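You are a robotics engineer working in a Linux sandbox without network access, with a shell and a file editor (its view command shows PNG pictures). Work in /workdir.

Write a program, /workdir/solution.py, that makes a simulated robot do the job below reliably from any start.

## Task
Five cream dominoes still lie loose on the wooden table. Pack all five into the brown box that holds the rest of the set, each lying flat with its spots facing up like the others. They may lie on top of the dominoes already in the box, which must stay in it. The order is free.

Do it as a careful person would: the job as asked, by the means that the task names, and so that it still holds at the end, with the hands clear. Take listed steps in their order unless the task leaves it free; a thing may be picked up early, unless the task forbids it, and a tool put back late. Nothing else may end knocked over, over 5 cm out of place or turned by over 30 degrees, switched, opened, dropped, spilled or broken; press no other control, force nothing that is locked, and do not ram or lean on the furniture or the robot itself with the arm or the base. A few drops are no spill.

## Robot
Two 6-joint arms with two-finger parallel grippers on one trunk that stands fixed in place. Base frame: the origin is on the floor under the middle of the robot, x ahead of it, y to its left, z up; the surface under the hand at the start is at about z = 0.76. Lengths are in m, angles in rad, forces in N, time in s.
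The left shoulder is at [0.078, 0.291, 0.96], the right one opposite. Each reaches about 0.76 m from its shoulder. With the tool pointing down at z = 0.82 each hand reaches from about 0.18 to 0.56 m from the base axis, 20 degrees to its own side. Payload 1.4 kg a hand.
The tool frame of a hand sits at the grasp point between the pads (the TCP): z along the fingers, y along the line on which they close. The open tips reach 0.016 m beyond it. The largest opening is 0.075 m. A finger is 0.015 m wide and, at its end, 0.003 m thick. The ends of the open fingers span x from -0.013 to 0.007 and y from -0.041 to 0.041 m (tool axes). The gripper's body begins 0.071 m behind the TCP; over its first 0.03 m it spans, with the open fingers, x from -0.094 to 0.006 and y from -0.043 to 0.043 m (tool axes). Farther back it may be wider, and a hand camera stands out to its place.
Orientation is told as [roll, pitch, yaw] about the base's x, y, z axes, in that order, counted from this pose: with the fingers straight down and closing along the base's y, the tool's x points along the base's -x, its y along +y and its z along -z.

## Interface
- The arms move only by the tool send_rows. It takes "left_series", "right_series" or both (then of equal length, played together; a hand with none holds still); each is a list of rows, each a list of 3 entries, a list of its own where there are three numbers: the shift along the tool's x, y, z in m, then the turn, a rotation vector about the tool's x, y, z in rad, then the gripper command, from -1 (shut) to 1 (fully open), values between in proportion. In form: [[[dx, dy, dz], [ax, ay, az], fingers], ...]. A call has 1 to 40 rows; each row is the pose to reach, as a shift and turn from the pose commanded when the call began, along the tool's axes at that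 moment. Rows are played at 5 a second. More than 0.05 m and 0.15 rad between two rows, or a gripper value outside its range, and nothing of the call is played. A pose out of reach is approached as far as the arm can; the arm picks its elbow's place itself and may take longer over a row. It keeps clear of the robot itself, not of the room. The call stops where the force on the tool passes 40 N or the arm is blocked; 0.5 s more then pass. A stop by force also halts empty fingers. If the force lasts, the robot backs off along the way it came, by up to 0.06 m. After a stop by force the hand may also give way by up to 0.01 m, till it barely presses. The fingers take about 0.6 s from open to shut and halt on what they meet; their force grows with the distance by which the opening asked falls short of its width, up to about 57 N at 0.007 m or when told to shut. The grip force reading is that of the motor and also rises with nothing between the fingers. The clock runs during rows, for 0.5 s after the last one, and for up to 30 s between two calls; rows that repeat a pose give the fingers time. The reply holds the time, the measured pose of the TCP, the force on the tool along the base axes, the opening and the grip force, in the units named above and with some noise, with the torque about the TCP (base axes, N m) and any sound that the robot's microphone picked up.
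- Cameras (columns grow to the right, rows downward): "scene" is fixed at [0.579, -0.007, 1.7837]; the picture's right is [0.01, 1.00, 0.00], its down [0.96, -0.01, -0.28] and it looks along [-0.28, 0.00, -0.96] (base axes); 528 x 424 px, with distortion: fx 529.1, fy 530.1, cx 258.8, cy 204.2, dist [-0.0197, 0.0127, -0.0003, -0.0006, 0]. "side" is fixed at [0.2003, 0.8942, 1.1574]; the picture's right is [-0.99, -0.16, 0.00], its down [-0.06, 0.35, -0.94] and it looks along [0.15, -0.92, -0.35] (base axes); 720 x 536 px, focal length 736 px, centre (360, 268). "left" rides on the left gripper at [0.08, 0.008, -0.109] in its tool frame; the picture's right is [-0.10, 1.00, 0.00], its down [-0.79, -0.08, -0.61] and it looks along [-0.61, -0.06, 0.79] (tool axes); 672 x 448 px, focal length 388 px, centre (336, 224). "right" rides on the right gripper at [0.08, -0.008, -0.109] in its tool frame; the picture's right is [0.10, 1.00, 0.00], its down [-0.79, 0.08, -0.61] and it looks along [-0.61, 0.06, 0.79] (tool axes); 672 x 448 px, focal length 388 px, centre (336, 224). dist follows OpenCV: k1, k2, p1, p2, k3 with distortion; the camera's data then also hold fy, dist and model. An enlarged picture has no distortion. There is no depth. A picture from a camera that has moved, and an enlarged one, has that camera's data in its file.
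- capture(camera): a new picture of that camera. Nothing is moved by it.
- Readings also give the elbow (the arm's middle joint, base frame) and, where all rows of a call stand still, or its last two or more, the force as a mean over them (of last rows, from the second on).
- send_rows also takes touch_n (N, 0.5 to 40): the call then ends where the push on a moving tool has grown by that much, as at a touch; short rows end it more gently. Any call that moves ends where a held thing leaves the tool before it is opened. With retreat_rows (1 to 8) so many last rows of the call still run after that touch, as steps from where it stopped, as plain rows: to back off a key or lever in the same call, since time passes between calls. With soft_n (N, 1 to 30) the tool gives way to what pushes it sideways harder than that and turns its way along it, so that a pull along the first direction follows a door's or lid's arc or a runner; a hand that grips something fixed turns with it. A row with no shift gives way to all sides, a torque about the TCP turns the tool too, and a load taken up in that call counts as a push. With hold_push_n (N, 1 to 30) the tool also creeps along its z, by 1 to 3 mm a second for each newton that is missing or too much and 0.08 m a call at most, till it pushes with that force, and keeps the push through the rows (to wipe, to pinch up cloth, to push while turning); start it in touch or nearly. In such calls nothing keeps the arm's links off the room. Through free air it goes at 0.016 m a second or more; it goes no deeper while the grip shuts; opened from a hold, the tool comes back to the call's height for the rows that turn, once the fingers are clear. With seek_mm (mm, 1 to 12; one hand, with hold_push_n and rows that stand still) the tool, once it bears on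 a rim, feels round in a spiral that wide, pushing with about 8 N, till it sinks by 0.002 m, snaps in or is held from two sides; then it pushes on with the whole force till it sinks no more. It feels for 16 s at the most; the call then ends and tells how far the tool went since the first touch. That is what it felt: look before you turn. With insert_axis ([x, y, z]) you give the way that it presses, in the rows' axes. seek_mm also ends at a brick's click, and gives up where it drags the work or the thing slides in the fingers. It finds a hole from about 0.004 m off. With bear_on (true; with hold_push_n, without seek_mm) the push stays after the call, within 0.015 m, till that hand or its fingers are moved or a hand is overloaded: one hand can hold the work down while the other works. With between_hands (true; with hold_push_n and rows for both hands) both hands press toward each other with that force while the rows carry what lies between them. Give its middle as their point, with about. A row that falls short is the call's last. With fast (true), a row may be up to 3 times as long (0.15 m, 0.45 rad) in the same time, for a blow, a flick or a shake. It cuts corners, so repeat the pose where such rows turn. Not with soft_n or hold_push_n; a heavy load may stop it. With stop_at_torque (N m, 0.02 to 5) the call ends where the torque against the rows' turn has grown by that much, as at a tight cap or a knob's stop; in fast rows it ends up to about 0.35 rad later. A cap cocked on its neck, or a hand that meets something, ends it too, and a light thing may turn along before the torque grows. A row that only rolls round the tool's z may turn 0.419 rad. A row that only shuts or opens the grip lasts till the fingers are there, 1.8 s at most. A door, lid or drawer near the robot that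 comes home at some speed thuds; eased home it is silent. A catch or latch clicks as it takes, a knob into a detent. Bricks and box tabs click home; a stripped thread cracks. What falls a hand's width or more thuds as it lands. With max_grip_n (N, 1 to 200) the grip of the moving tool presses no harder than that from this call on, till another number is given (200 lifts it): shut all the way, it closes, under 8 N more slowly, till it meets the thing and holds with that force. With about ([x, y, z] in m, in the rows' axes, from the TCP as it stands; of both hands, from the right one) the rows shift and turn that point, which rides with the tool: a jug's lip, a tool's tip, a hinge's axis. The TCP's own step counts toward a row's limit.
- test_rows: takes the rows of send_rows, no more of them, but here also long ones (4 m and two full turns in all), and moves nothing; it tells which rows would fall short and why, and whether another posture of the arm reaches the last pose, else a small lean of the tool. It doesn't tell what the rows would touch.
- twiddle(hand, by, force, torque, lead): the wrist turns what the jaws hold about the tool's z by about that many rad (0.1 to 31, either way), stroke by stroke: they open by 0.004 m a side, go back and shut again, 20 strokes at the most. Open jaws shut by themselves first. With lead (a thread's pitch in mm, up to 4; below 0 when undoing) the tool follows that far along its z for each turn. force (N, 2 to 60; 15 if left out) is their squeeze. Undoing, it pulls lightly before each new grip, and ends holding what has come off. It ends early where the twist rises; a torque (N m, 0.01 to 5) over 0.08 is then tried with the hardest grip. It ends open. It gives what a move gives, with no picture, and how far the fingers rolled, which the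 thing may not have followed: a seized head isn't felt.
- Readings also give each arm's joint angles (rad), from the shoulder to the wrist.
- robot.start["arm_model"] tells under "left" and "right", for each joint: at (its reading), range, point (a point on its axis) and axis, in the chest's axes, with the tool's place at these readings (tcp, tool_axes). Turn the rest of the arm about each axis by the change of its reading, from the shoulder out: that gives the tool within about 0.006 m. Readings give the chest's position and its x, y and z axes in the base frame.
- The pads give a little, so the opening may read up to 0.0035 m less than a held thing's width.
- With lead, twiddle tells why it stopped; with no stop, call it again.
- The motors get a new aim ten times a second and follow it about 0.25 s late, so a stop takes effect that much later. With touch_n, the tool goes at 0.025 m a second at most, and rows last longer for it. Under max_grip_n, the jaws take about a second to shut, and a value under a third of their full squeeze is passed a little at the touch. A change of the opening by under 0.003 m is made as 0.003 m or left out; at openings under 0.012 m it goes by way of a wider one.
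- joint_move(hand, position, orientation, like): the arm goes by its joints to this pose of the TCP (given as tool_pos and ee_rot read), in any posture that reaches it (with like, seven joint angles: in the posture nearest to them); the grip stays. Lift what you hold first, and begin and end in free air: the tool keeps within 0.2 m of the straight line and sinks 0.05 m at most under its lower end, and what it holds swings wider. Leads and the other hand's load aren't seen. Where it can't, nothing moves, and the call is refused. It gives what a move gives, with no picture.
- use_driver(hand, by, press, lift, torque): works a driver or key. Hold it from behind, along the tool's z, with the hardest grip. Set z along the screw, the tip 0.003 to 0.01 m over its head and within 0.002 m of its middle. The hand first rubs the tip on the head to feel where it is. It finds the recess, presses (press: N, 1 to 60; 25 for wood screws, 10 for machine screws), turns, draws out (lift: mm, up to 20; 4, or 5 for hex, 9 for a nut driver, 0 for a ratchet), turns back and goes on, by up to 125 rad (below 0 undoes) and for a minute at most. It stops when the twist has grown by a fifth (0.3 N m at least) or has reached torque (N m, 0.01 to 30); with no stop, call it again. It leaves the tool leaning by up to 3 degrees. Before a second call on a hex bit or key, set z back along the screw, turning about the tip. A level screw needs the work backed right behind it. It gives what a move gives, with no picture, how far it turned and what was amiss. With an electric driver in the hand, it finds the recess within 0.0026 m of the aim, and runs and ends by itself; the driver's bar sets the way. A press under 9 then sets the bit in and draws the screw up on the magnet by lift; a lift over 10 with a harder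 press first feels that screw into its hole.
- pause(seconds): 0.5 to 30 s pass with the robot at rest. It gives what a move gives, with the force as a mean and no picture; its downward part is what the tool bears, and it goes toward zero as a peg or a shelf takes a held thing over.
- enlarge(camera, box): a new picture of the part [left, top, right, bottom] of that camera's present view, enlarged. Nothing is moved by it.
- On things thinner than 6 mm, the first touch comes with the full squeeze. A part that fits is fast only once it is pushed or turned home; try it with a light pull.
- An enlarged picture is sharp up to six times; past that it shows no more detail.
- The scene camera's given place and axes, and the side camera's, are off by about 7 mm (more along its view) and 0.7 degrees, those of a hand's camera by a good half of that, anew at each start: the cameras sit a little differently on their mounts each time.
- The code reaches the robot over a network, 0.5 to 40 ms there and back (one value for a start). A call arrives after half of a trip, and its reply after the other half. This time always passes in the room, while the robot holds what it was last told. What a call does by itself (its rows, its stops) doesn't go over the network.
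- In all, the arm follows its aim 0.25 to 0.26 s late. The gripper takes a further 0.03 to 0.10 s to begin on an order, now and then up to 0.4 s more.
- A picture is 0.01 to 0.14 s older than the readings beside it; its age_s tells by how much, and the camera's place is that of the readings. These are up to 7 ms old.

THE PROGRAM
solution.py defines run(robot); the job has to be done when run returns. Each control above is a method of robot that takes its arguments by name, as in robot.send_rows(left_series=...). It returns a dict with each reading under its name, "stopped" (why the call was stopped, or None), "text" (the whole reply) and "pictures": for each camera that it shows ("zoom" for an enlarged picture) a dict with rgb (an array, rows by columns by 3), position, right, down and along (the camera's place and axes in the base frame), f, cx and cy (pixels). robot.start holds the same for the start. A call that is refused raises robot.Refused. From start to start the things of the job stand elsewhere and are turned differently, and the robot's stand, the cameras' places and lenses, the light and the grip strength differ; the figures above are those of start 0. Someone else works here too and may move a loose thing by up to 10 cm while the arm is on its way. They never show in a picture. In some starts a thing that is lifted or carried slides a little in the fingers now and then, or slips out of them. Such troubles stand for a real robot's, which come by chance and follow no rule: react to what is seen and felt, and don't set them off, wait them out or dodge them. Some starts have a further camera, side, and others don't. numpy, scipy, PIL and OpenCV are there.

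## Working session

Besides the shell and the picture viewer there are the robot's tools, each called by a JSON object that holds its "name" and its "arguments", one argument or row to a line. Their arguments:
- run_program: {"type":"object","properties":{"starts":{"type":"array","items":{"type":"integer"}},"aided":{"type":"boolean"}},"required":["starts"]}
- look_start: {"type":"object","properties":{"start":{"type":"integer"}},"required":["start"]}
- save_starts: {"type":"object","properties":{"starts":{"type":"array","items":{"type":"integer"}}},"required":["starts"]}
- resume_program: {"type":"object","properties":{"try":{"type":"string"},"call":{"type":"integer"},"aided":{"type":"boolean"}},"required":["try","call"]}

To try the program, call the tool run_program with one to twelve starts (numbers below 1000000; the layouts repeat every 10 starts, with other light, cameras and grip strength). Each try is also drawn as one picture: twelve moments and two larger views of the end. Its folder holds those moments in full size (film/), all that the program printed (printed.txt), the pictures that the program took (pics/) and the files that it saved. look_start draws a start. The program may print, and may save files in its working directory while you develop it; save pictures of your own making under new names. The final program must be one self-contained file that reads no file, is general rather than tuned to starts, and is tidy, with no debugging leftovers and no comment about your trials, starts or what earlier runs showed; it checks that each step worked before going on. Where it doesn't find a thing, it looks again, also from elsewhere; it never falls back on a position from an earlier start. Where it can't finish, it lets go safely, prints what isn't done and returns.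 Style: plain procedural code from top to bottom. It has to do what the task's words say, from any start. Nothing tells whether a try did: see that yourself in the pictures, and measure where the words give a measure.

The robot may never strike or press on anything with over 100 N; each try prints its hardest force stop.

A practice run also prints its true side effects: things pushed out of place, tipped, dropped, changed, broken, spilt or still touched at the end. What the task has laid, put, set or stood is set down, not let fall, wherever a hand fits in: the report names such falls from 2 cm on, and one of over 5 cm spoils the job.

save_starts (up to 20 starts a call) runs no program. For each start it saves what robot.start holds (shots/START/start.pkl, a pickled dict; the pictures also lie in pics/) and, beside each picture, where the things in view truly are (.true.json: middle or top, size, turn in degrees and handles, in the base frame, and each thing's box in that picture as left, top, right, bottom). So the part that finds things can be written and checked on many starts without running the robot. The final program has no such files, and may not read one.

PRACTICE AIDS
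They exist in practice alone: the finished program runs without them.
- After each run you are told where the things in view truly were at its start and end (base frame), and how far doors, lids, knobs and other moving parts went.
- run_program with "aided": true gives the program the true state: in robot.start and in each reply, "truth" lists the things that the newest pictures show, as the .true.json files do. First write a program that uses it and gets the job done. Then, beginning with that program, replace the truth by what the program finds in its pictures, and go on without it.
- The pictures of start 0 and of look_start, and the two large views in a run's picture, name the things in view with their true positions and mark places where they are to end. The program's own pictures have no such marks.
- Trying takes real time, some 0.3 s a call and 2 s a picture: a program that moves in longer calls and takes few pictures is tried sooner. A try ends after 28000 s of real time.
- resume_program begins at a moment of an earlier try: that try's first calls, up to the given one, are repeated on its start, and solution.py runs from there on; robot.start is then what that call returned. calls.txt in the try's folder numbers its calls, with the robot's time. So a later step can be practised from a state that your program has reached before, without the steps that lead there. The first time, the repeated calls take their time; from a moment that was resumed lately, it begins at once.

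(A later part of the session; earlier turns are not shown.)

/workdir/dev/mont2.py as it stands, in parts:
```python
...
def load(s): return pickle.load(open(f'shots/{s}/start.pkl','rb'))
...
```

View /workdir/dev/h0.png

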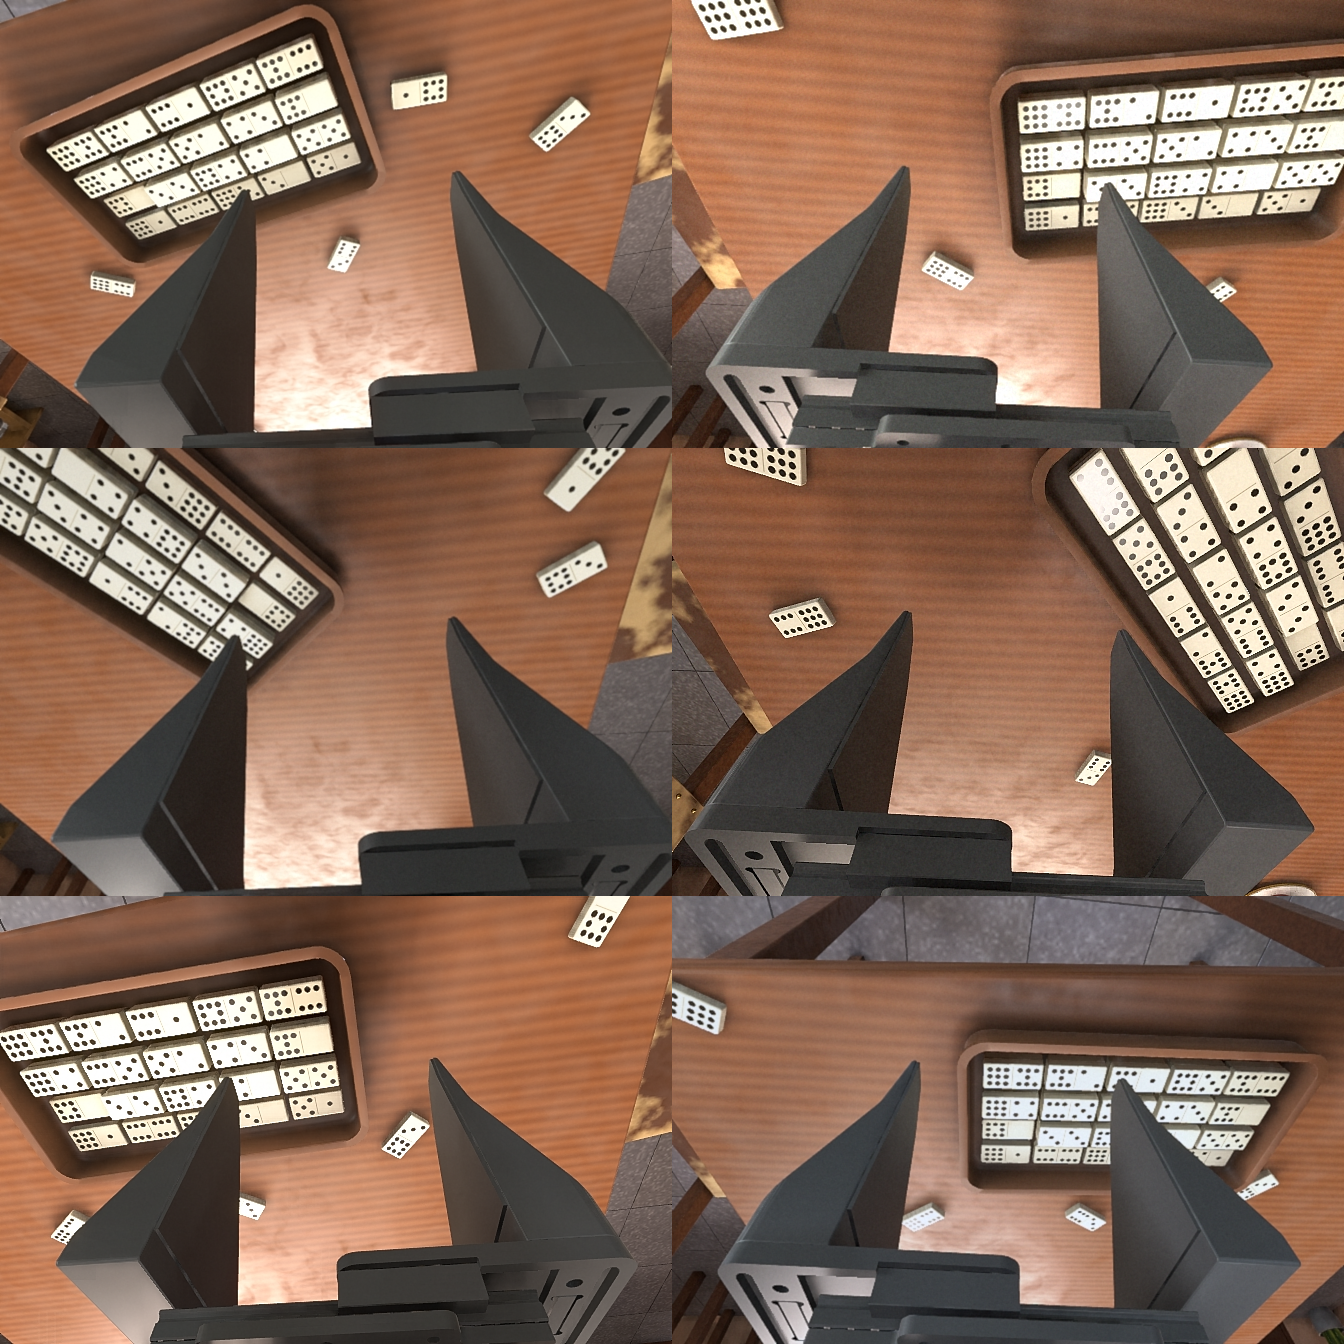

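View /workdir/dev/h1.png

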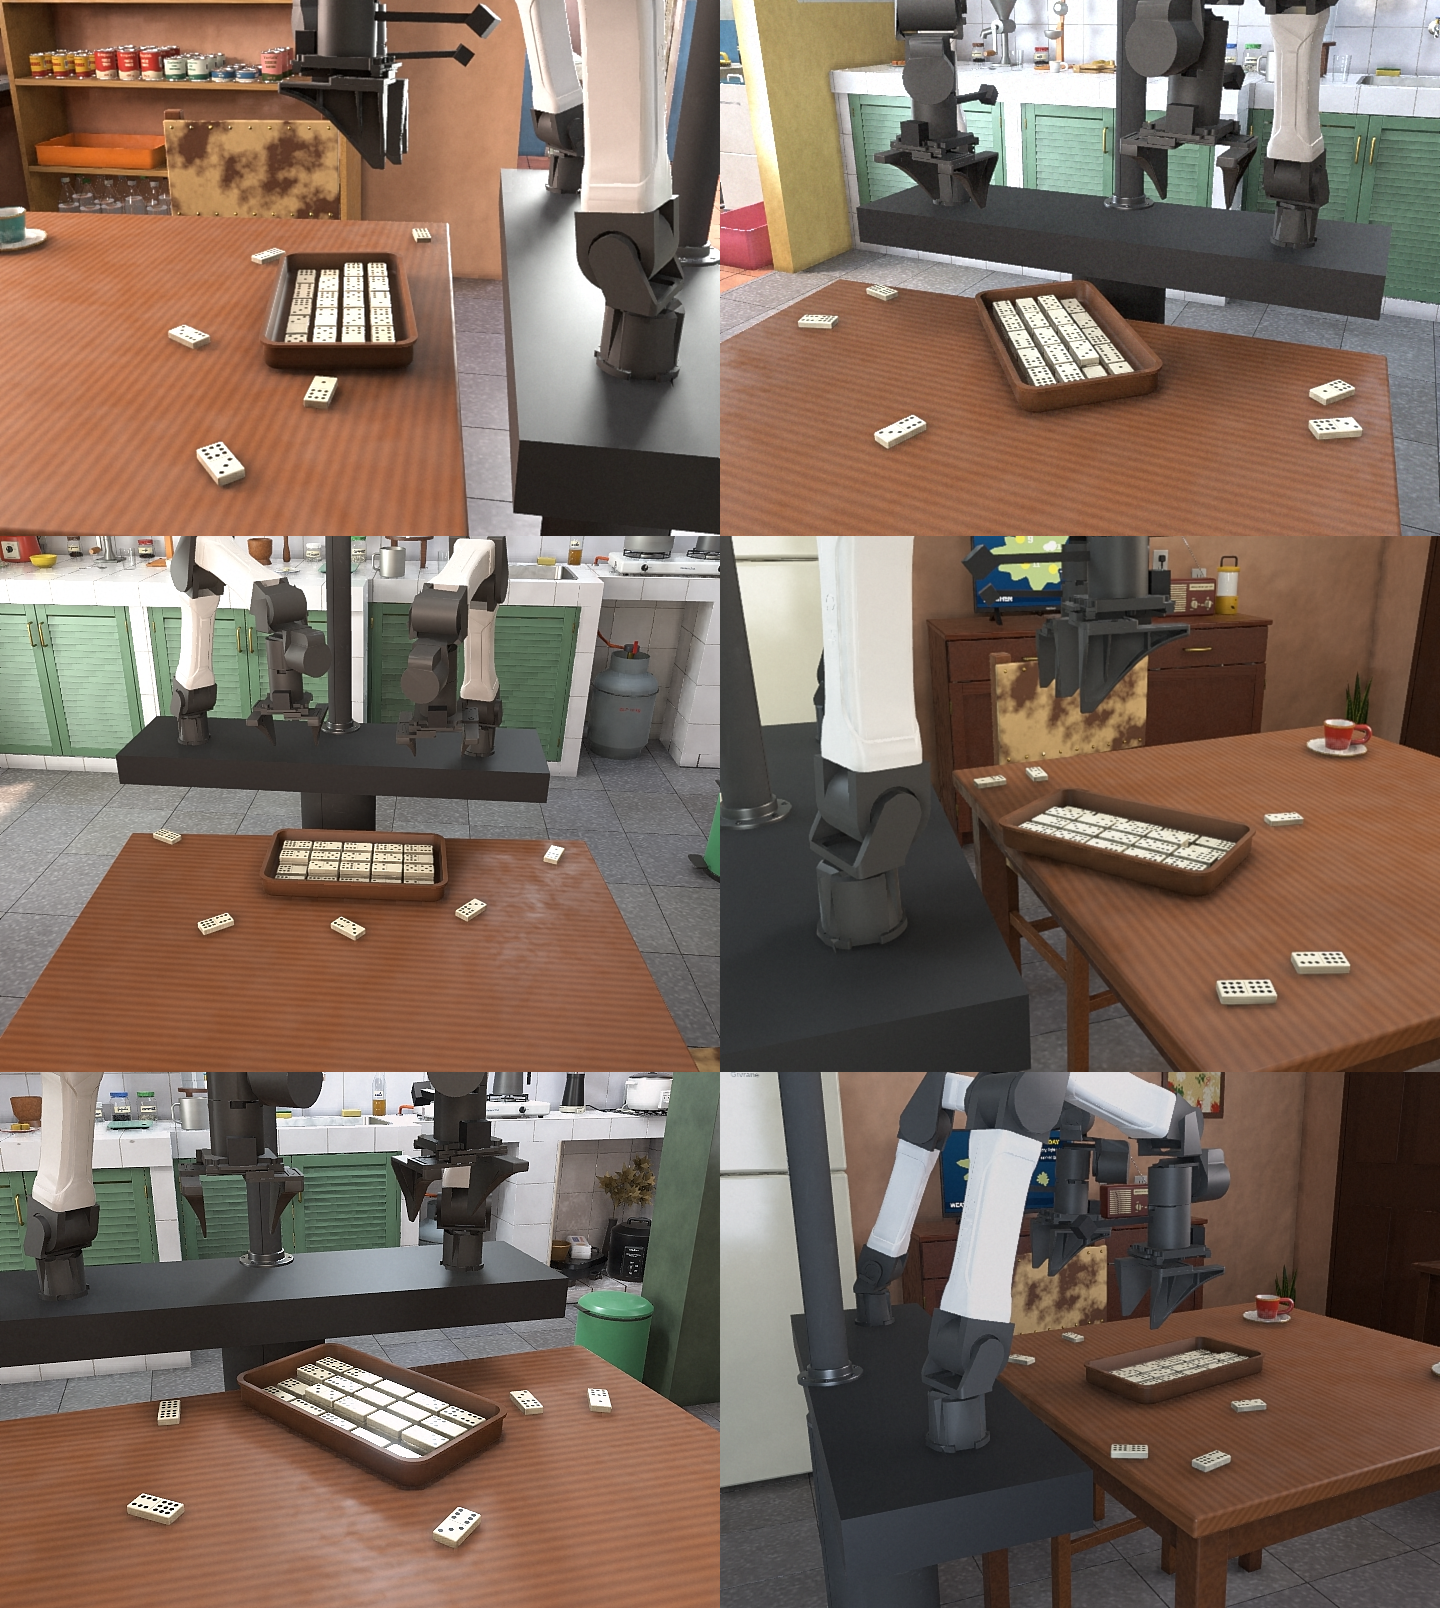

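```bash
cd /workdir; cat > solution.py <<'E'
import numpy as np, pickle, time
from scipy.spatial.transform import Rotation as Rot
R0=np.diag([-1.,1,-1])
LOG=[]
def keep(name,r):
    LOG.append((name,r)); print('---',name,list(r['pictures']) if 'pictures' in r else None); print(r['text']); return r
def run(robot):
    keep('start',robot.start)
    print([k for k in robot.start])
    print(robot.start.get('truth'))
    z=[[0,0,0],[0,0,0],1]
    r=keep('test',robot.test_rows(left_series=[[[-0.5,0,0.2],[0,0,0],1]]))
    r=keep('still',robot.send_rows(left_series=[z,z],right_series=[z,z]))
    r=keep('jm',robot.joint_move(hand='right',position=[0.2,-0.55,1.0],orientation=[0,0,-1.0]))
    r=keep('jm',robot.joint_move(hand='left',position=[0.2,0.55,1.0],orientation=[0,0,1.0]))
    r=keep('cap',robot.capture(camera='scene'))
    r=keep('zoom',robot.enlarge(camera='scene',box=[190,170,380,310]))
    r=keep('zoom',robot.enlarge(camera='side',box=[240,230,440,390]))
    r=keep('jm',robot.joint_move(hand='left',position=[0.37,0.03,0.90],orientation=[0,0,0.17]))
    r=keep('cap',robot.capture(camera='left'))
    r=keep('zoom',robot.enlarge(camera='left',box=[168,60,504,284]))
    r=keep('zoom',robot.enlarge(camera='side',box=[240,100,440,260]))
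    for g in (0,-1,1):
        r=keep('grip',robot.send_rows(left_series=[[[0,0,0],[0,0,0],g]]))
    for d in (0.002,0.002,0.002,0.002,-0.002,-0.002,-0.002,-0.002,0.01,-0.01):
        r=keep('step',robot.send_rows(left_series=[[[0,d,0],[0,0,0],1]]))
    r=keep('pause',robot.pause(seconds=1))
    pickle.dump(LOG,open('log.pkl','wb'))
E
```

```text
(no output)
```

{"name": "run_program", "arguments": {
  "starts": [0],
  "aided": true
}}

```text
start 0: the program ran to its end; ended at 19 s after 25 calls; force stops 0; side effects: none; picture: runs/002_start0/film.png
truly, at the start (base frame, m): double nine domino middle [0.292, -0.307, 0.765], turned -77.0 degrees; domino box top [0.369, 0.031, 0.764], turned -80.0 degrees; nine six domino middle [0.521, -0.163, 0.765], turned -122.0 degrees; six three domino middle [0.536, 0.132, 0.765], turned 149.0 degrees; eight three domino middle [0.413, 0.37, 0.765], turned -47.0 degrees; eight one domino middle [0.351, 0.235, 0.765], turned 89.0 degrees; nine seven domino middle [0.337, -0.084, 0.779], turned -80.0 degrees; nine four domino middle [0.371, -0.078, 0.779], turned -80.0 degrees; double seven domino middle [0.337, -0.084, 0.769], turned -80.0 degrees; seven two domino middle [0.328, -0.031, 0.779], turned -80.0 degrees; eight six domino middle [0.37, -0.079, 0.769], turned -80.0 degrees; six five domino middle [0.362, -0.025, 0.779], turned -80.0 degrees; nine eight domino middle [0.328, -0.03, 0.769], turned -80.0 degrees; eight blank domino middle [0.404, -0.072, 0.769], turned -80.0 degrees; nine five domino middle [0.361, -0.025, 0.769], turned -80.0 degrees; double three domino middle [0.395, -0.019, 0.779], turned -80.0 degrees
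truly, at the end (base frame, m): double nine domino middle [0.292, -0.307, 0.765], turned -77.0 degrees; domino box top [0.369, 0.031, 0.764], turned -80.0 degrees; nine six domino middle [0.521, -0.163, 0.765], turned -122.0 degrees; six three domino middle [0.536, 0.132, 0.765], turned 149.0 degrees; eight three domino middle [0.413, 0.37, 0.765], turned -47.0 degrees; eight one domino middle [0.351, 0.235, 0.765], turned 89.0 degrees; eight four domino middle [0.386, 0.034, 0.779], turned -80.0 degrees; five two domino middle [0.352, 0.028, 0.779], turned -80.0 degrees; two one domino middle [0.386, 0.034, 0.769], turned -80.0 degrees; domino box middle [0.369, 0.031, 0.777], turned -80.0 degrees; four blank domino middle [0.376, 0.087, 0.779], turned -80.0 degrees; double two domino middle [0.352, 0.028, 0.769], turned -80.0 degrees; six one domino middle [0.318, 0.023, 0.779], turned -80.0 degrees; four three domino middle [0.343, 0.082, 0.779], turned -80.0 degrees; double three domino middle [0.395, -0.019, 0.779], turned -80.0 degrees; six five domino middle [0.362, -0.025, 0.779], turned -80.0 degrees
967, -1.222]
chest position: [-0.0, 0.0001, 0.96]
chest axes: [[1.0, 0.0, 0.0], [0.0, 1.0, 0.0], [0.0, 0.0, 1.0]]
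--- step []
time: 16.7
left_tool_pos: [0.3669, 0.0382, 0.895]
left_ee_rot: [0.011, 0.012, 0.171]
left_ft_force: [3.8, -3.1, -0.3]
left_ft_torque: [0.02, -0.01, 0.05]
left_grip_width: 0.0751
left_finger_force: 0.0
left_joint angles: [0.627, 0.681, 0.0, 1.25, 1.225, 1.569, 0.798]
left_elbow: [0.2109, 0.191, 1.165]
right_tool_pos: [0.1996, -0.551, 0.9958]
right_ee_rot: [-0.005, 0.01, -1.002]
right_ft_force: [1.1, -0.8, -1.7]
right_ft_torque: [-0.08, 0.01, -0.01]
right_grip_width: 0.0751
right_finger_force: 0.1
right_joint angles: [-1.052, 0.237, 0.0, 1.497, 1.417, 1.576, -0.051]
right_elbow: [0.1011, -0.3709, 1.2171]
left joints allow a turn about the tool's z of: [2.967, -1.222]
chest position: [-0.0, 0.0001, 0.96]
chest axes: [[1.0, 0.0, 0.0], [0.0, 1.0, 0.0], [0.0, 0.0, 1.0]]
--- step []
time: 17.4
left_tool_pos: [0.3713, 0.0316, 0.9035]
left_ee_rot: [-0.009, -0.005, 0.173]
left_ft_force: [-3.7, 4.4, -0.7]
left_ft_torque: [-0.04, -0.01, -0.04]
left_grip_width: 0.0751
left_finger_force: 0.0
left_joint angles: [0.634, 0.682, 0.0, 1.211, 1.239, 1.569, 0.806]
left_elbow: [0.2099, 0.189, 1.165]
right_tool_pos: [0.1996, -0.551, 0.9958]
right_ee_rot: [-0.005, 0.01, -1.002]
right_ft_force: [1.3, -1.4, -1.5]
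right_ft_torque: [-0.05, 0.06, -0.03]
right_grip_width: 0.0751
right_finger_force: 0.0
right_joint angles: [-1.052, 0.237, 0.0, 1.497, 1.417, 1.576, -0.051]
right_elbow: [0.1011, -0.3709, 1.2171]
left joints allow a turn about the tool's z of: [2.967, -1.222]
chest position: [-0.0, 0.0001, 0.96]
chest axes: [[1.0, 0.0, 0.0], [0.0, 1.0, 0.0], [0.0, 0.0, 1.0]]
--- pause []
time: 18.9
left_tool_pos: [0.3713, 0.0314, 0.9035]
left_ee_rot: [-0.009, -0.005, 0.173]
left_ft_force: [-3.9, 2.3, 0.2]
left_mean force: [-3.37, 3.17, -0.41]
left_ft_torque: [-0.03, -0.04, -0.05]
left_grip_width: 0.0751
left_finger_force: 0.0
left_joint angles: [0.634, 0.682, 0.0, 1.211, 1.237, 1.569, 0.806]
left_elbow: [0.2099, 0.189, 1.165]
right_tool_pos: [0.1996, -0.551, 0.9959]
right_ee_rot: [-0.005, 0.01, -1.002]
right_ft_force: [1.8, -1.9, -0.1]
right_mean force: [1.02, -0.93, -0.79]
right_ft_torque: [-0.07, 0.01, -0.01]
right_grip_width: 0.0751
right_finger_force: 0.0
right_joint angles: [-1.052, 0.237, 0.0, 1.497, 1.417, 1.576, -0.051]
right_elbow: [0.1011, -0.3709, 1.2171]
chest position: [-0.0, 0.0001, 0.96]
chest axes: [[1.0, 0.0, 0.0], [0.0, 1.0, 0.0], [0.0, 0.0, 1.0]]
```

```bash
cd /workdir; ls runs/002_start0 runs/002_start0/pics; cat runs/002_start0/calls.txt | cut -c1-200; grep -E "^---|^time|left_tool_pos|left_ee_rot|left_grip|row|reach" runs/002_start0/printed.txt | cut -c1-300 | paste -sd' ' | sed 's/---/\n/g'; sed -n 22,24p runs/002_start0/printed.txt | cut -c1-1500; du -sh runs; df -h .
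```

```text
runs/002_start0:
calls.txt
film
film.png
log.pkl
pics
printed.txt
solution.py

runs/002_start0/pics:
000_left.json
000_left.png
000_right.json
000_right.png
000_scene.json
000_scene.png
000_side.json
000_side.png
005_scene.json
005_scene.png
006_zoom.json
006_zoom.png
007_zoom.json
007_zoom.png
009_left.json
009_left.png
010_zoom.json
010_zoom.png
011_zoom.json
011_zoom.png
1 0.1 s test_rows
2 1.0 s send_rows
3 2.8 s joint_move
4 4.5 s joint_move
5 4.5 s capture
6 4.5 s enlarge
7 4.5 s enlarge
8 6.3 s joint_move
9 6.4 s capture
10 6.4 s enlarge
11 6.4 s enlarge
12 7.8 s send_rows
13 9.1 s send_rows
14 10.2 s send_rows
15 10.9 s send_rows
16 11.6 s send_rows
17 12.4 s send_rows
18 13.1 s send_rows
19 13.8 s send_rows
20 14.5 s send_rows
21 15.3 s send_rows
22 16.0 s send_rows
23 16.7 s send_rows
24 17.4 s send_rows
25 18.9 s pause

 start ['scene', 'right', 'left', 'side'] time: 0.0 left_tool_pos: [0.2929, 0.1626, 1.011] left_ee_rot: [0.005, -0.007, -0.001] left_grip_width: 0.0751 ['stopped', 'text', 'time', 'left_tool_pos', 'left_ee_rot', 'left_ft_force', 'left_ft_torque', 'left_grip_width', 'left_finger_force', 'left_joint angles', 'left_elbow', 'right_tool_pos', 'right_ee_rot', 'right_ft_force', 'right_ft_torque', 'right_grip_width', 'right_finger_force', 'right_joint angl 
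 test [] left hand would fall short: row 1 (row 1: joint 4 at its end (1 is at the shoulder); short by 0.351 m and 0.0 rad; no clear posture reaches the last pose from here) 
 still [] time: 1.0 left_tool_pos: [0.293, 0.1626, 1.011] left_ee_rot: [0.005, -0.007, -0.001] left_grip_width: 0.0751 
 jm [] time: 2.8 left_tool_pos: [0.293, 0.1625, 1.011] left_ee_rot: [0.005, -0.007, -0.001] left_grip_width: 0.0751 
 jm [] time: 4.5 left_tool_pos: [0.1999, 0.5496, 1.0009] left_ee_rot: [0.002, -0.005, 1.0] left_grip_width: 0.0751 
 cap ['scene'] 
 zoom ['zoom'] 
 zoom ['zoom'] 
 jm [] time: 6.3 left_tool_pos: [0.369, 0.0283, 0.9028] left_ee_rot: [-0.012, 0.0, 0.166] left_grip_width: 0.0751 
 cap ['left'] 
 zoom ['zoom'] 
 zoom ['zoom'] 
 grip [] time: 7.8 left_tool_pos: [0.3693, 0.0278, 0.9028] left_ee_rot: [-0.016, -0.002, 0.166] left_grip_width: 0.0381 
 grip [] time: 9.1 left_tool_pos: [0.369, 0.0288, 0.9025] left_ee_rot: [-0.007, -0.003, 0.164] left_grip_width: 0.0 
 grip [] time: 10.2 left_tool_pos: [0.3694, 0.0292, 0.9023] left_ee_rot: [-0.005, -0.004, 0.169] left_grip_width: 0.0751 
 step [] time: 10.9 left_tool_pos: [0.3697, 0.0305, 0.901] left_ee_rot: [-0.004, -0.002, 0.171] left_grip_width: 0.0751 
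 step [] time: 11.6 left_tool_pos: [0.369, 0.0331, 0.8984] left_ee_rot: [0.002, 0.005, 0.175] left_grip_width: 0.0751 
 step [] time: 12.4 left_tool_pos: [0.3689, 0.0346, 0.8969] left_ee_rot: [0.005, 0.007, 0.176] left_grip_width: 0.0751 
 step [] time: 13.1 left_tool_pos: [0.3672, 0.0369, 0.8957] left_ee_rot: [0.007, 0.009, 0.177] left_grip_width: 0.0751 
 step [] time: 13.8 left_tool_pos: [0.3668, 0.0367, 0.8955] left_ee_rot: [0.007, 0.01, 0.177] left_grip_width: 0.0751 
 step [] time: 14.5 left_tool_pos: [0.3667, 0.0358, 0.8958] left_ee_rot: [0.005, 0.008, 0.172] left_grip_width: 0.0751 
 step [] time: 15.3 left_tool_pos: [0.3698, 0.0326, 0.9006] left_ee_rot: [-0.003, 0.0, 0.173] left_grip_width: 0.0751 
 step [] time: 16.0 left_tool_pos: [0.3706, 0.0316, 0.9026] left_ee_rot: [-0.005, -0.004, 0.171] left_grip_width: 0.0751 
 step [] time: 16.7 left_tool_pos: [0.3669, 0.0382, 0.895] left_ee_rot: [0.011, 0.012, 0.171] left_grip_width: 0.0751 
 step [] time: 17.4 left_tool_pos: [0.3713, 0.0316, 0.9035] left_ee_rot: [-0.009, -0.005, 0.173] left_grip_width: 0.0751 
 pause [] time: 18.9 left_tool_pos: [0.3713, 0.0314, 0.9035] left_ee_rot: [-0.009, -0.005, 0.173] left_grip_width: 0.0751
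[{'name': 'double nine domino', 'centre': [0.292, -0.307, 0.765], 'size': [0.05, 0.025, 0.01], 'yaw': -77.0, 'tilt': 0, 'foot_top_z': [0.76, 0.77]}, {'name': 'domino box', 'top': [0.369, 0.031, 0.764], 'size': [0.292, 0.162], 'yaw': -80.0}, {'name': 'nine six domino', 'centre': [0.521, -0.163, 0.765], 'size': [0.05, 0.025, 0.01], 'yaw': -122.0, 'tilt': 0, 'foot_top_z': [0.76, 0.77]}, {'name': 'six three domino', 'centre': [0.536, 0.132, 0.765], 'size': [0.05, 0.025, 0.01], 'yaw': 149.0, 'tilt': 0, 'foot_top_z': [0.76, 0.77]}, {'name': 'eight three domino', 'centre': [0.413, 0.37, 0.765], 'size': [0.05, 0.025, 0.01], 'yaw': -47.0, 'tilt': 0, 'foot_top_z': [0.76, 0.77]}, {'name': 'eight one domino', 'centre': [0.351, 0.235, 0.765], 'size': [0.05, 0.025, 0.01], 'yaw': 89.0, 'tilt': 0, 'foot_top_z': [0.76, 0.77]}, {'name': 'nine seven domino', 'centre': [0.337, -0.084, 0.779], 'size': [0.05, 0.025, 0.01], 'yaw': -80.0, 'tilt': 0, 'foot_top_z': [0.774, 0.784]}, {'name': 'nine four domino', 'centre': [0.371, -0.078, 0.779], 'size': [0.05, 0.025, 0.01], 'yaw': -80.0, 'tilt': 0, 'foot_top_z': [0.774, 0.784]}, {'name': 'double seven domino', 'centre': [0.337, -0.084, 0.769], 'size': [0.05, 0.025, 0.01], 'yaw': -80.0, 'tilt': 0, 'foot_top_z': [0.764, 0.774]}, {'name': 'seven two domino', 'centre': [0.328, -0.031, 0.779], 'size': [0.05, 0.025, 0.01], 'yaw': -80.0, 'tilt': 0, 'foot_top_z': [0.774, 0.784]}, {'name': 'eight six domino', 'centre': [0.37, -0.079, 0.769], 'size': [0.05, 0.025
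--- test []
left hand would fall short: row 1 (row 1: joint 4 at its end (1 is at the shoulder); short by 0.351 m and 0.0 rad; no clear posture reaches the last pose from here)
17M	runs
Filesystem      Size  Used Avail Use% Mounted on
/dev/vda        252G  1.5G   80G   2% /
```

```bash
cd /workdir; python3 -c "
import cv2,numpy as np,json
p='runs/002_start0/pics/'
ims=[cv2.imread(p+n+'.png') for n in ['005_scene','006_zoom','007_zoom','009_left','010_zoom','011_zoom']]
print([i.shape for i in ims])
for n in ['006_zoom','010_zoom','009_left']: print(open(p+n+'.json').read())
W=max(i.shape[1] for i in ims);H=max(i.shape[0] for i in ims)
ims=[cv2.copyMakeBorder(i,0,H-i.shape[0],0,W-i.shape[1],0) for i in ims]
cv2.imwrite('dev/a.png',np.vstack([np.hstack(ims[k:k+2]) for k in (0,2,4)]))
"
```

```text
[(424, 528, 3), (425, 528, 3), (536, 720, 3), (448, 672, 3), (448, 672, 3), (536, 720, 3)]
{"position": [0.579, -0.007, 1.7837], "right": [0.0064, 1.0, 0.0], "down": [0.9591, -0.0062, -0.2829], "along": [-0.2829, 0.0018, -0.9591], "f": 1467.5, "cx": 191.0, "cy": 112.9, "age_s": 0.103}
{"position": [0.2888, 0.0241, 1.0133], "right": [-0.0668, 0.9976, -0.0131], "down": [0.7881, 0.0609, 0.6126], "along": [0.6119, 0.0306, -0.7903], "f": 775.6, "cx": 336.0, "cy": 328.0, "age_s": 0.101}
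{"position": [0.2888, 0.0241, 1.0133], "right": [-0.0671, 0.9976, -0.0131], "down": [0.7879, 0.061, 0.6127], "along": [0.6121, 0.0308, -0.7902], "f": 387.8, "cx": 336.0, "cy": 224.0, "age_s": 0.104}
```

View /workdir/dev/a.png

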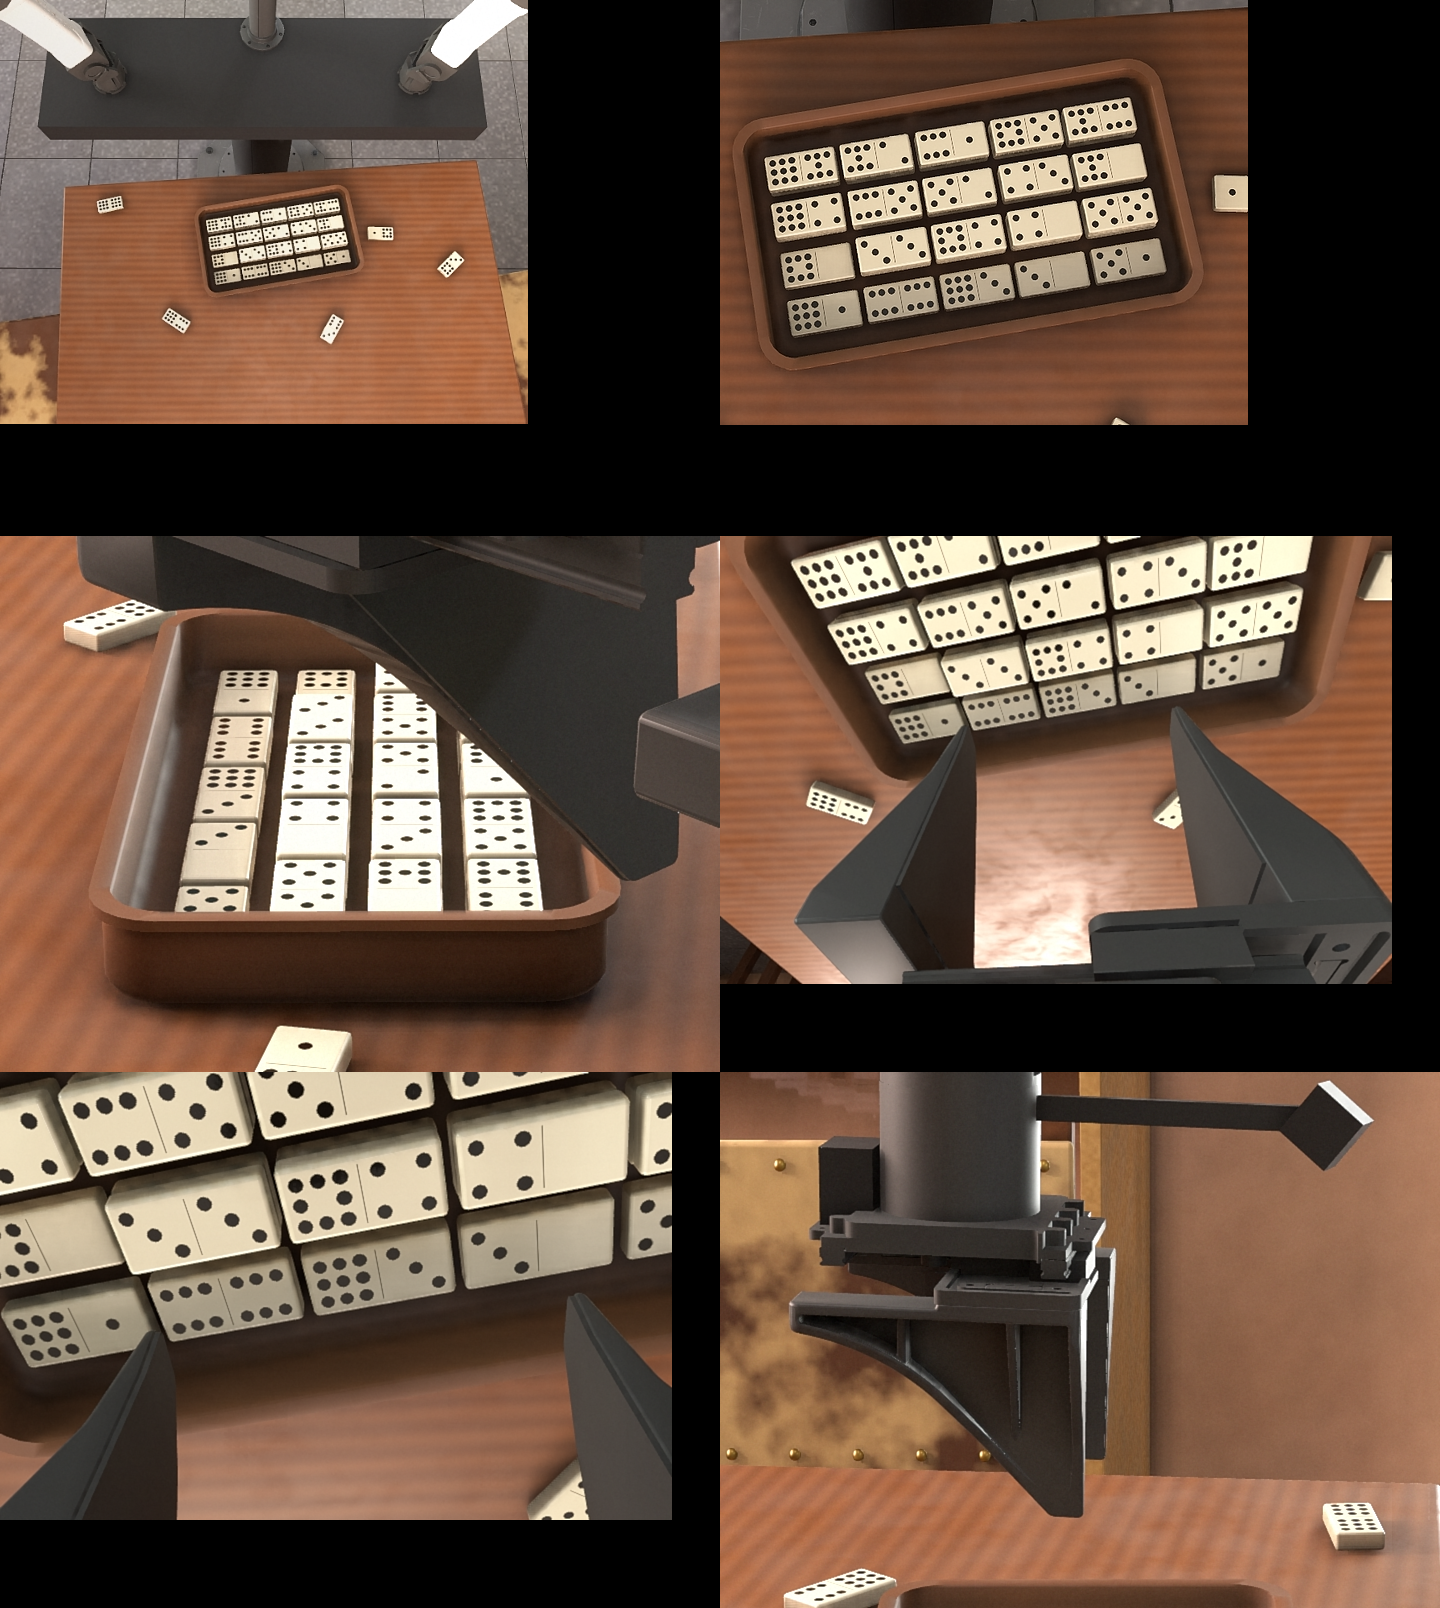

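```bash
cd /workdir; cat > dev/kin.py <<'E'
import numpy as np, pickle, json
from scipy.spatial.transform import Rotation as Rot
DOWN=np.diag([-1.,1,-1])
def rot(v): return Rot.from_rotvec(v).as_matrix()
def rotvec(R): return Rot.from_matrix(R).as_rotvec()
def pose(R,p):
    T=np.eye(4);T[:3,:3]=R;T[:3,3]=p;return T
def inv(T): return pose(T[:3,:3].T,-T[:3,:3].T@T[:3,3])
def unit(v): v=np.asarray(v,float);return v/np.linalg.norm(v)
def read_pose(r,h): return pose(Rot.from_euler('xyz',r[h+'_ee_rot']).as_matrix()@DOWN,r[h+'_tool_pos'])
def cam_pose(p): return pose(Rot.from_matrix(np.array([p['right'],p['down'],p['along']]).T).as_matrix(),p['position'])
J=[0,1,3,4,5,6]
def arm_model(start,h):
    m=start['arm_model'][h];C=np.array(start['chest axes']).T;c=np.array(start['chest position'])
    return dict(at=np.array(m['at'])[J],range=np.array(m['range'])[J],point=np.array(m['point'])[J]@C.T+c,
      axis=np.array([unit(C@m['axis'][j]) for j in J]),tool=pose(Rot.from_matrix(C@np.array(m['tool_axes']).T).as_matrix(),C@m['tcp']+c))
def fk(m,q,jac=False):
    T=np.eye(4);ax=[];pt=[]
    for a,p,d in zip(m['axis'],m['point'],q-m['at']):
        ax.append(T[:3,:3]@a);pt.append(T[:3,:3]@p+T[:3,3])
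        R=rot(a*d);T=T@pose(R,p-R@p)
    T=T@m['tool']
    if jac:
        ax=np.array(ax);pt=np.array(pt)
        return T,np.vstack([np.cross(ax,T[:3,3]-pt).T,ax.T])
    return T
def ik(m,T,q):
    q=np.array(q,float)
    for i in range(40):
        F,Jm=fk(m,q,True)
        e=np.r_[T[:3,3]-F[:3,3],rotvec(T[:3,:3]@F[:3,:3].T)]
        if np.abs(e).max()<1e-5: return q
        d=np.linalg.solve(Jm.T@Jm+1e-6*np.eye(6),Jm.T@e)
        q=np.clip(q+d*min(1,0.4/np.abs(d).max()),m['range'][:,0],m['range'][:,1])
    return None
def tool(yaw,pitch,p):
    return pose(rot([0,0,yaw])@rot([0,-pitch,0])@DOWN,p)
E
cat > dev/reach.py <<'E'
from kin import *
for s in range(10):
    d=pickle.load(open(f'../shots/{s}/start.pkl','rb'))
    M={h:arm_model(d,h) for h in ('left','right')}
    for t in json.load(open(f'../shots/{s}/pics/000_scene.true.json'))['things']:
        if 'centre' not in t or t['centre'][2]>0.766: continue
        out=[]
        for h,m in M.items():
            if np.hypot(*(np.array(t['centre'])-m['point'][0])[:2])>0.72: continue
            for k in range(4):
                yaw=(np.radians(t['yaw'])+k*np.pi/2+np.pi)%(2*np.pi)-np.pi
                az=np.arctan2(*(np.array(t['centre'])-m['point'][0])[1::-1])
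                rel=(yaw-az+np.pi)%(2*np.pi)-np.pi
                if abs(rel)>2.3: continue
                for p in [0,5,10,15,20,25,30,35,40,45,50]:
                    T=tool(yaw,np.radians(p),np.r_[t['centre'][:2],0.762]);T[:3,3]-=0.014*T[:3,2]
                    q=ik(m,T,m['at'])
                    if q is not None and q[2]<2.6 and (q-m['range'][:,0]).min()>0.08 and (m['range'][:,1]-q).min()>0.08:
                        out.append(f"{h[0]}{'WL'[k%2]}:p{p}/rel{np.degrees(rel):.0f}");break
        print(s,t['name'][:12],t['centre'][:2],out)
E
cd dev; time python3 reach.py
```

```text
0 double nine  [0.292, -0.307] ['lW:p40/rel-8', 'rW:p0/rel-75', 'rL:p0/rel15', 'rW:p0/rel105']
0 nine six dom [0.521, -0.163] ['lL:p40/rel13', 'rL:p0/rel-49', 'rW:p0/rel41']
0 six three do [0.536, 0.132] ['lL:p0/rel-102', 'lW:p5/rel-12', 'lL:p0/rel78', 'rL:p40/rel17']
0 eight three  [0.413, 0.37] ['lW:p0/rel-58', 'lL:p0/rel32']
0 eight one do [0.351, 0.235] ['lW:p0/rel102', 'lW:p0/rel-78', 'lL:p0/rel12', 'rW:p30/rel28']
1 double nine  [0.286, -0.291] ['lW:p40/rel-36', 'rW:p0/rel73', 'rW:p0/rel-107', 'rL:p0/rel-17']
1 nine six dom [0.413, -0.304] ['rW:p0/rel109', 'rW:p0/rel-71', 'rL:p0/rel19']
1 six three do [0.6, -0.02] ['lW:p35/rel12', 'rW:p35/rel-46', 'rL:p35/rel44']
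1 eight three  [0.41, 0.404] ['lW:p0/rel-76', 'lL:p0/rel14', 'lW:p0/rel104']
1 eight one do [0.331, 0.393] ['lW:p0/rel-55', 'lL:p0/rel35']
2 double nine  [0.321, -0.281] ['lL:p45/rel39', 'rW:p0/rel59', 'rW:p0/rel-121', 'rL:p0/rel-31']
2 nine six dom [0.582, -0.114] ['lW:p45/rel-13', 'rW:p30/rel-71', 'rL:p15/rel19']
2 six three do [0.573, 0.089] ['lL:p15/rel-13', 'rW:p40/rel18']
2 eight three  [0.504, 0.277] ['lW:p0/rel-37', 'lL:p0/rel53']
2 eight one do [0.314, 0.431] ['lW:p0/rel-50', 'lL:p0/rel40']
3 double nine  [0.383, -0.364] ['rL:p0/rel-96', 'rW:p0/rel-6', 'rL:p0/rel84']
3 nine six dom [0.476, -0.345] ['rW:p0/rel-11', 'rL:p0/rel79', 'rL:p0/rel-101']
3 six three do [0.656, -0.008] ['lW:p45/rel19', 'rW:p50/rel-34']
3 eight three  [0.374, 0.312] ['lW:p0/rel90', 'lW:p0/rel-90', 'lL:p0/rel-0']
3 eight one do [0.289, 0.297] ['lW:p0/rel9', 'lL:p0/rel99', 'lL:p0/rel-81', 'rL:p40/rel29']
4 double nine  [0.417, -0.194] ['lL:p30/rel28', 'rL:p0/rel-43', 'rW:p0/rel47']
4 nine six dom [0.563, -0.281] ['rW:p5/rel23', 'rL:p0/rel113', 'rL:p0/rel-67']
4 six three do [0.65, -0.131] ['rW:p30/rel-22']
4 eight three  [0.453, 0.317] ['lW:p0/rel116', 'lW:p0/rel-64', 'lL:p0/rel26']
4 eight one do [0.352, 0.371] ['lL:p0/rel-37', 'lW:p0/rel53']
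5 double nine  [0.28, -0.122] ['lW:p0/rel-62', 'lL:p0/rel28', 'rL:p0/rel-73', 'rW:p0/rel17', 'rL:p0/rel107']
5 nine six dom [0.555, -0.192] ['rW:p0/rel79', 'rW:p0/rel-101', 'rL:p5/rel-11']
5 six three do [0.563, 0.115] ['lL:p15/rel-40', 'lW:p15/rel50', 'rW:p40/rel-10']
5 eight three  [0.33, 0.392] ['lW:p0/rel-36', 'lL:p0/rel54']
5 eight one do [0.338, 0.292] ['lW:p0/rel100', 'lW:p0/rel-80', 'lL:p0/rel10', 'rW:p45/rel33']
6 double nine  [0.272, -0.285] ['lW:p35/rel-34', 'lL:p50/rel56', 'rW:p10/rel-108', 'rL:p0/rel-18', 'rW:p0/rel72']
6 nine six dom [0.438, -0.285] ['rL:p0/rel-114', 'rW:p0/rel-24', 'rL:p0/rel66']
6 six three do [0.598, -0.09] ['rW:p20/rel-14']
6 eight three  [0.49, 0.248] ['lW:p0/rel17', 'lL:p0/rel107', 'lL:p0/rel-73']
6 eight one do [0.269, 0.323] ['lW:p0/rel5', 'lL:p0/rel95', 'lL:p0/rel-85', 'rL:p45/rel30']
7 double nine  [0.289, -0.164] ['lW:p5/rel61', 'lL:p10/rel-29', 'rW:p0/rel-34', 'rL:p0/rel56']
7 nine six dom [0.496, -0.177] ['lL:p40/rel12', 'rW:p0/rel38', 'rL:p0/rel-52']
7 six three do [0.593, 0.097] ['lW:p20/rel-28', 'lL:p30/rel62', 'rL:p40/rel4']
7 eight three  [0.367, 0.274] ['lW:p0/rel3', 'lL:p0/rel93', 'lL:p0/rel-87', 'rL:p40/rel26']
7 eight one do [0.384, 0.366] ['lW:p0/rel-37', 'lL:p0/rel53']
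8 double nine  [0.314, -0.221] ['lW:p25/rel36', 'lL:p30/rel-54', 'rW:p0/rel-45', 'rL:p0/rel45']
8 nine six dom [0.398, -0.294] ['lL:p50/rel-14', 'rL:p0/rel-75', 'rW:p0/rel15', 'rL:p0/rel105']
8 six three do [0.568, -0.142] ['lW:p50/rel30', 'rW:p10/rel-28', 'rL:p10/rel62']
8 eight three  [0.478, 0.363] ['lW:p0/rel93', 'lW:p0/rel-87', 'lL:p0/rel3']
8 eight one do [0.322, 0.254] ['lW:p0/rel-46', 'lL:p0/rel44', 'rW:p50/rel59', 'rL:p35/rel-31']
9 double nine  [0.336, -0.395] ['rL:p0/rel-95', 'rW:p0/rel-5', 'rL:p0/rel85']
9 nine six dom [0.328, -0.303] ['lL:p45/rel-18', 'rW:p0/rel7', 'rL:p0/rel97', 'rL:p0/rel-83']
9 six three do [0.532, -0.18] ['lW:p45/rel-22', 'rW:p0/rel-81', 'rL:p0/rel9', 'rW:p0/rel99']
9 eight three  [0.519, 0.2] ['lL:p0/rel-34', 'lW:p0/rel56', 'rW:p45/rel-3']
9 eight one do [0.24, 0.226] ['lW:p25/rel-100', 'lL:p0/rel-10', 'lW:p40/rel80', 'rW:p20/rel-13']
real	0m8.812s
user	0m8.880s
sys	0m0.056s
```

```bash
cd /workdir; cat dev/kin.py > solution.py; cat >> solution.py <<'E'
LOG=[]
def wrap(a): return (a+np.pi)%(2*np.pi)-np.pi
def run(robot):
    st=robot.start
    M={h:arm_model(st,h) for h in ('left','right')}
    truth={t['name']:t for t in st['truth']}
    def keep(name,r,**k):
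        for t in r.get('truth') or []: truth[t['name']]=t
        LOG.append((name,r,k)); return r
    keep('start',st)
    def jm(h,T,name='jm'):
        e=Rot.from_matrix(T[:3,:3]@DOWN).as_euler('xyz')
        try: return keep(name,robot.joint_move(hand=h,position=T[:3,3].tolist(),orientation=e.tolist()),h=h,T=T)
        except robot.Refused as x: print('refused',name,h,x)
    def line(h,A,B,g=1):
        D=inv(A)@B;v=rotvec(D[:3,:3]);n=int(max(np.linalg.norm(D[:3,3])/0.02,np.linalg.norm(v)/0.1))+1
        rows=[[(D[:3,3]*k/n).tolist(),(v*k/n).tolist(),g] for k in list(range(1,n+1))+[n]]
        return keep('line',robot.send_rows(**{h+'_series':rows}),h=h,T=B)
    def park(h):
        s=1 if h=='left' else -1
        jm(h,tool(s*1.2,0,[0.14,s*0.51,1.0]))
    def zoom(cam,pic,P,half,name,**k):
        C=inv(cam_pose(pic));c=C[:3,:3]@P+C[:3,3]
        u=pic['cx']+pic['f']*c[0]/c[2];v=pic['cy']+pic['f']*c[1]/c[2];H,W=pic['rgb'].shape[:2]
        b=min(half*pic['f']/c[2],H/2-1);a=b*W/H
        u=np.clip(u,a,W-a);v=np.clip(v,b,H-b)
        return keep(name,robot.enlarge(camera=cam,box=[int(u-a),int(v-b),int(u+a),int(v+b)]),**k)
    park('left');park('right')
    pic=keep('scene',robot.capture(camera='scene'))['pictures']['scene']
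    box=truth['domino box'];B=np.array(box['top'])
    zoom('scene',pic,B,0.19,'scenebox')
    loose=[t for t in truth.values() if 'centre' in t and t['centre'][2]<0.766]
    for t in loose[1:4:2]: zoom('scene',pic,np.array(t['centre']),0.1,'scenedom',t=t)
    for h in M:
        m=M[h];base=m['point'][0]
        az=np.arctan2(*(B-base)[1::-1]);r=np.hypot(*(B-base)[:2])
        r2=min(r+0.03,0.47)
        T=tool(az,0.0 if r2==r+0.03 else 0.15,[base[0]+r2*np.cos(az),base[1]+r2*np.sin(az),0.90])
        if jm(h,T): keep('box',robot.capture(camera=h),h=h)
        for t in loose:
            c=np.array(t['centre'])
            if (c[1]>-0.015)!=(h=='left'): continue
            az=np.arctan2(*(c-base)[1::-1]);best=None
            for k in (0,2,1,3):
                yaw=wrap(np.radians(t['yaw'])+k*np.pi/2)
                if abs(wrap(yaw-az))>1.7: continue
                for p in range(0,55,5):
                    T=tool(yaw,np.radians(p),[c[0],c[1],0.815]);T[:3,3]-=0.014*T[:3,2]
                    q=ik(m,T,m['at'])
                    if q is not None and q[2]<2.6 and (q-m['range'][:,0]).min()>0.08 and (m['range'][:,1]-q).min()>0.08:
                        cost=p+20*(k%2)
                        if best is None or cost<best[0]: best=(cost,T)
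                        break
            if best is None: print('no',t);continue
            T=best[1];U=T.copy();U[2,3]+=0.06;U[:2,3]-=0.03*np.array([np.cos(az),np.sin(az)])
            if not jm(h,U): continue
            line(h,U,T)
            p=keep('dom',robot.capture(camera=h),h=h,t=t)['pictures'][h]
            zoom(h,p,c,0.06,'domzoom',h=h,t=t)
            line(h,T,U)
        park(h)
    pickle.dump(LOG,open('log.pkl','wb'))
    print('done')
E
```

```text
(no output)
```

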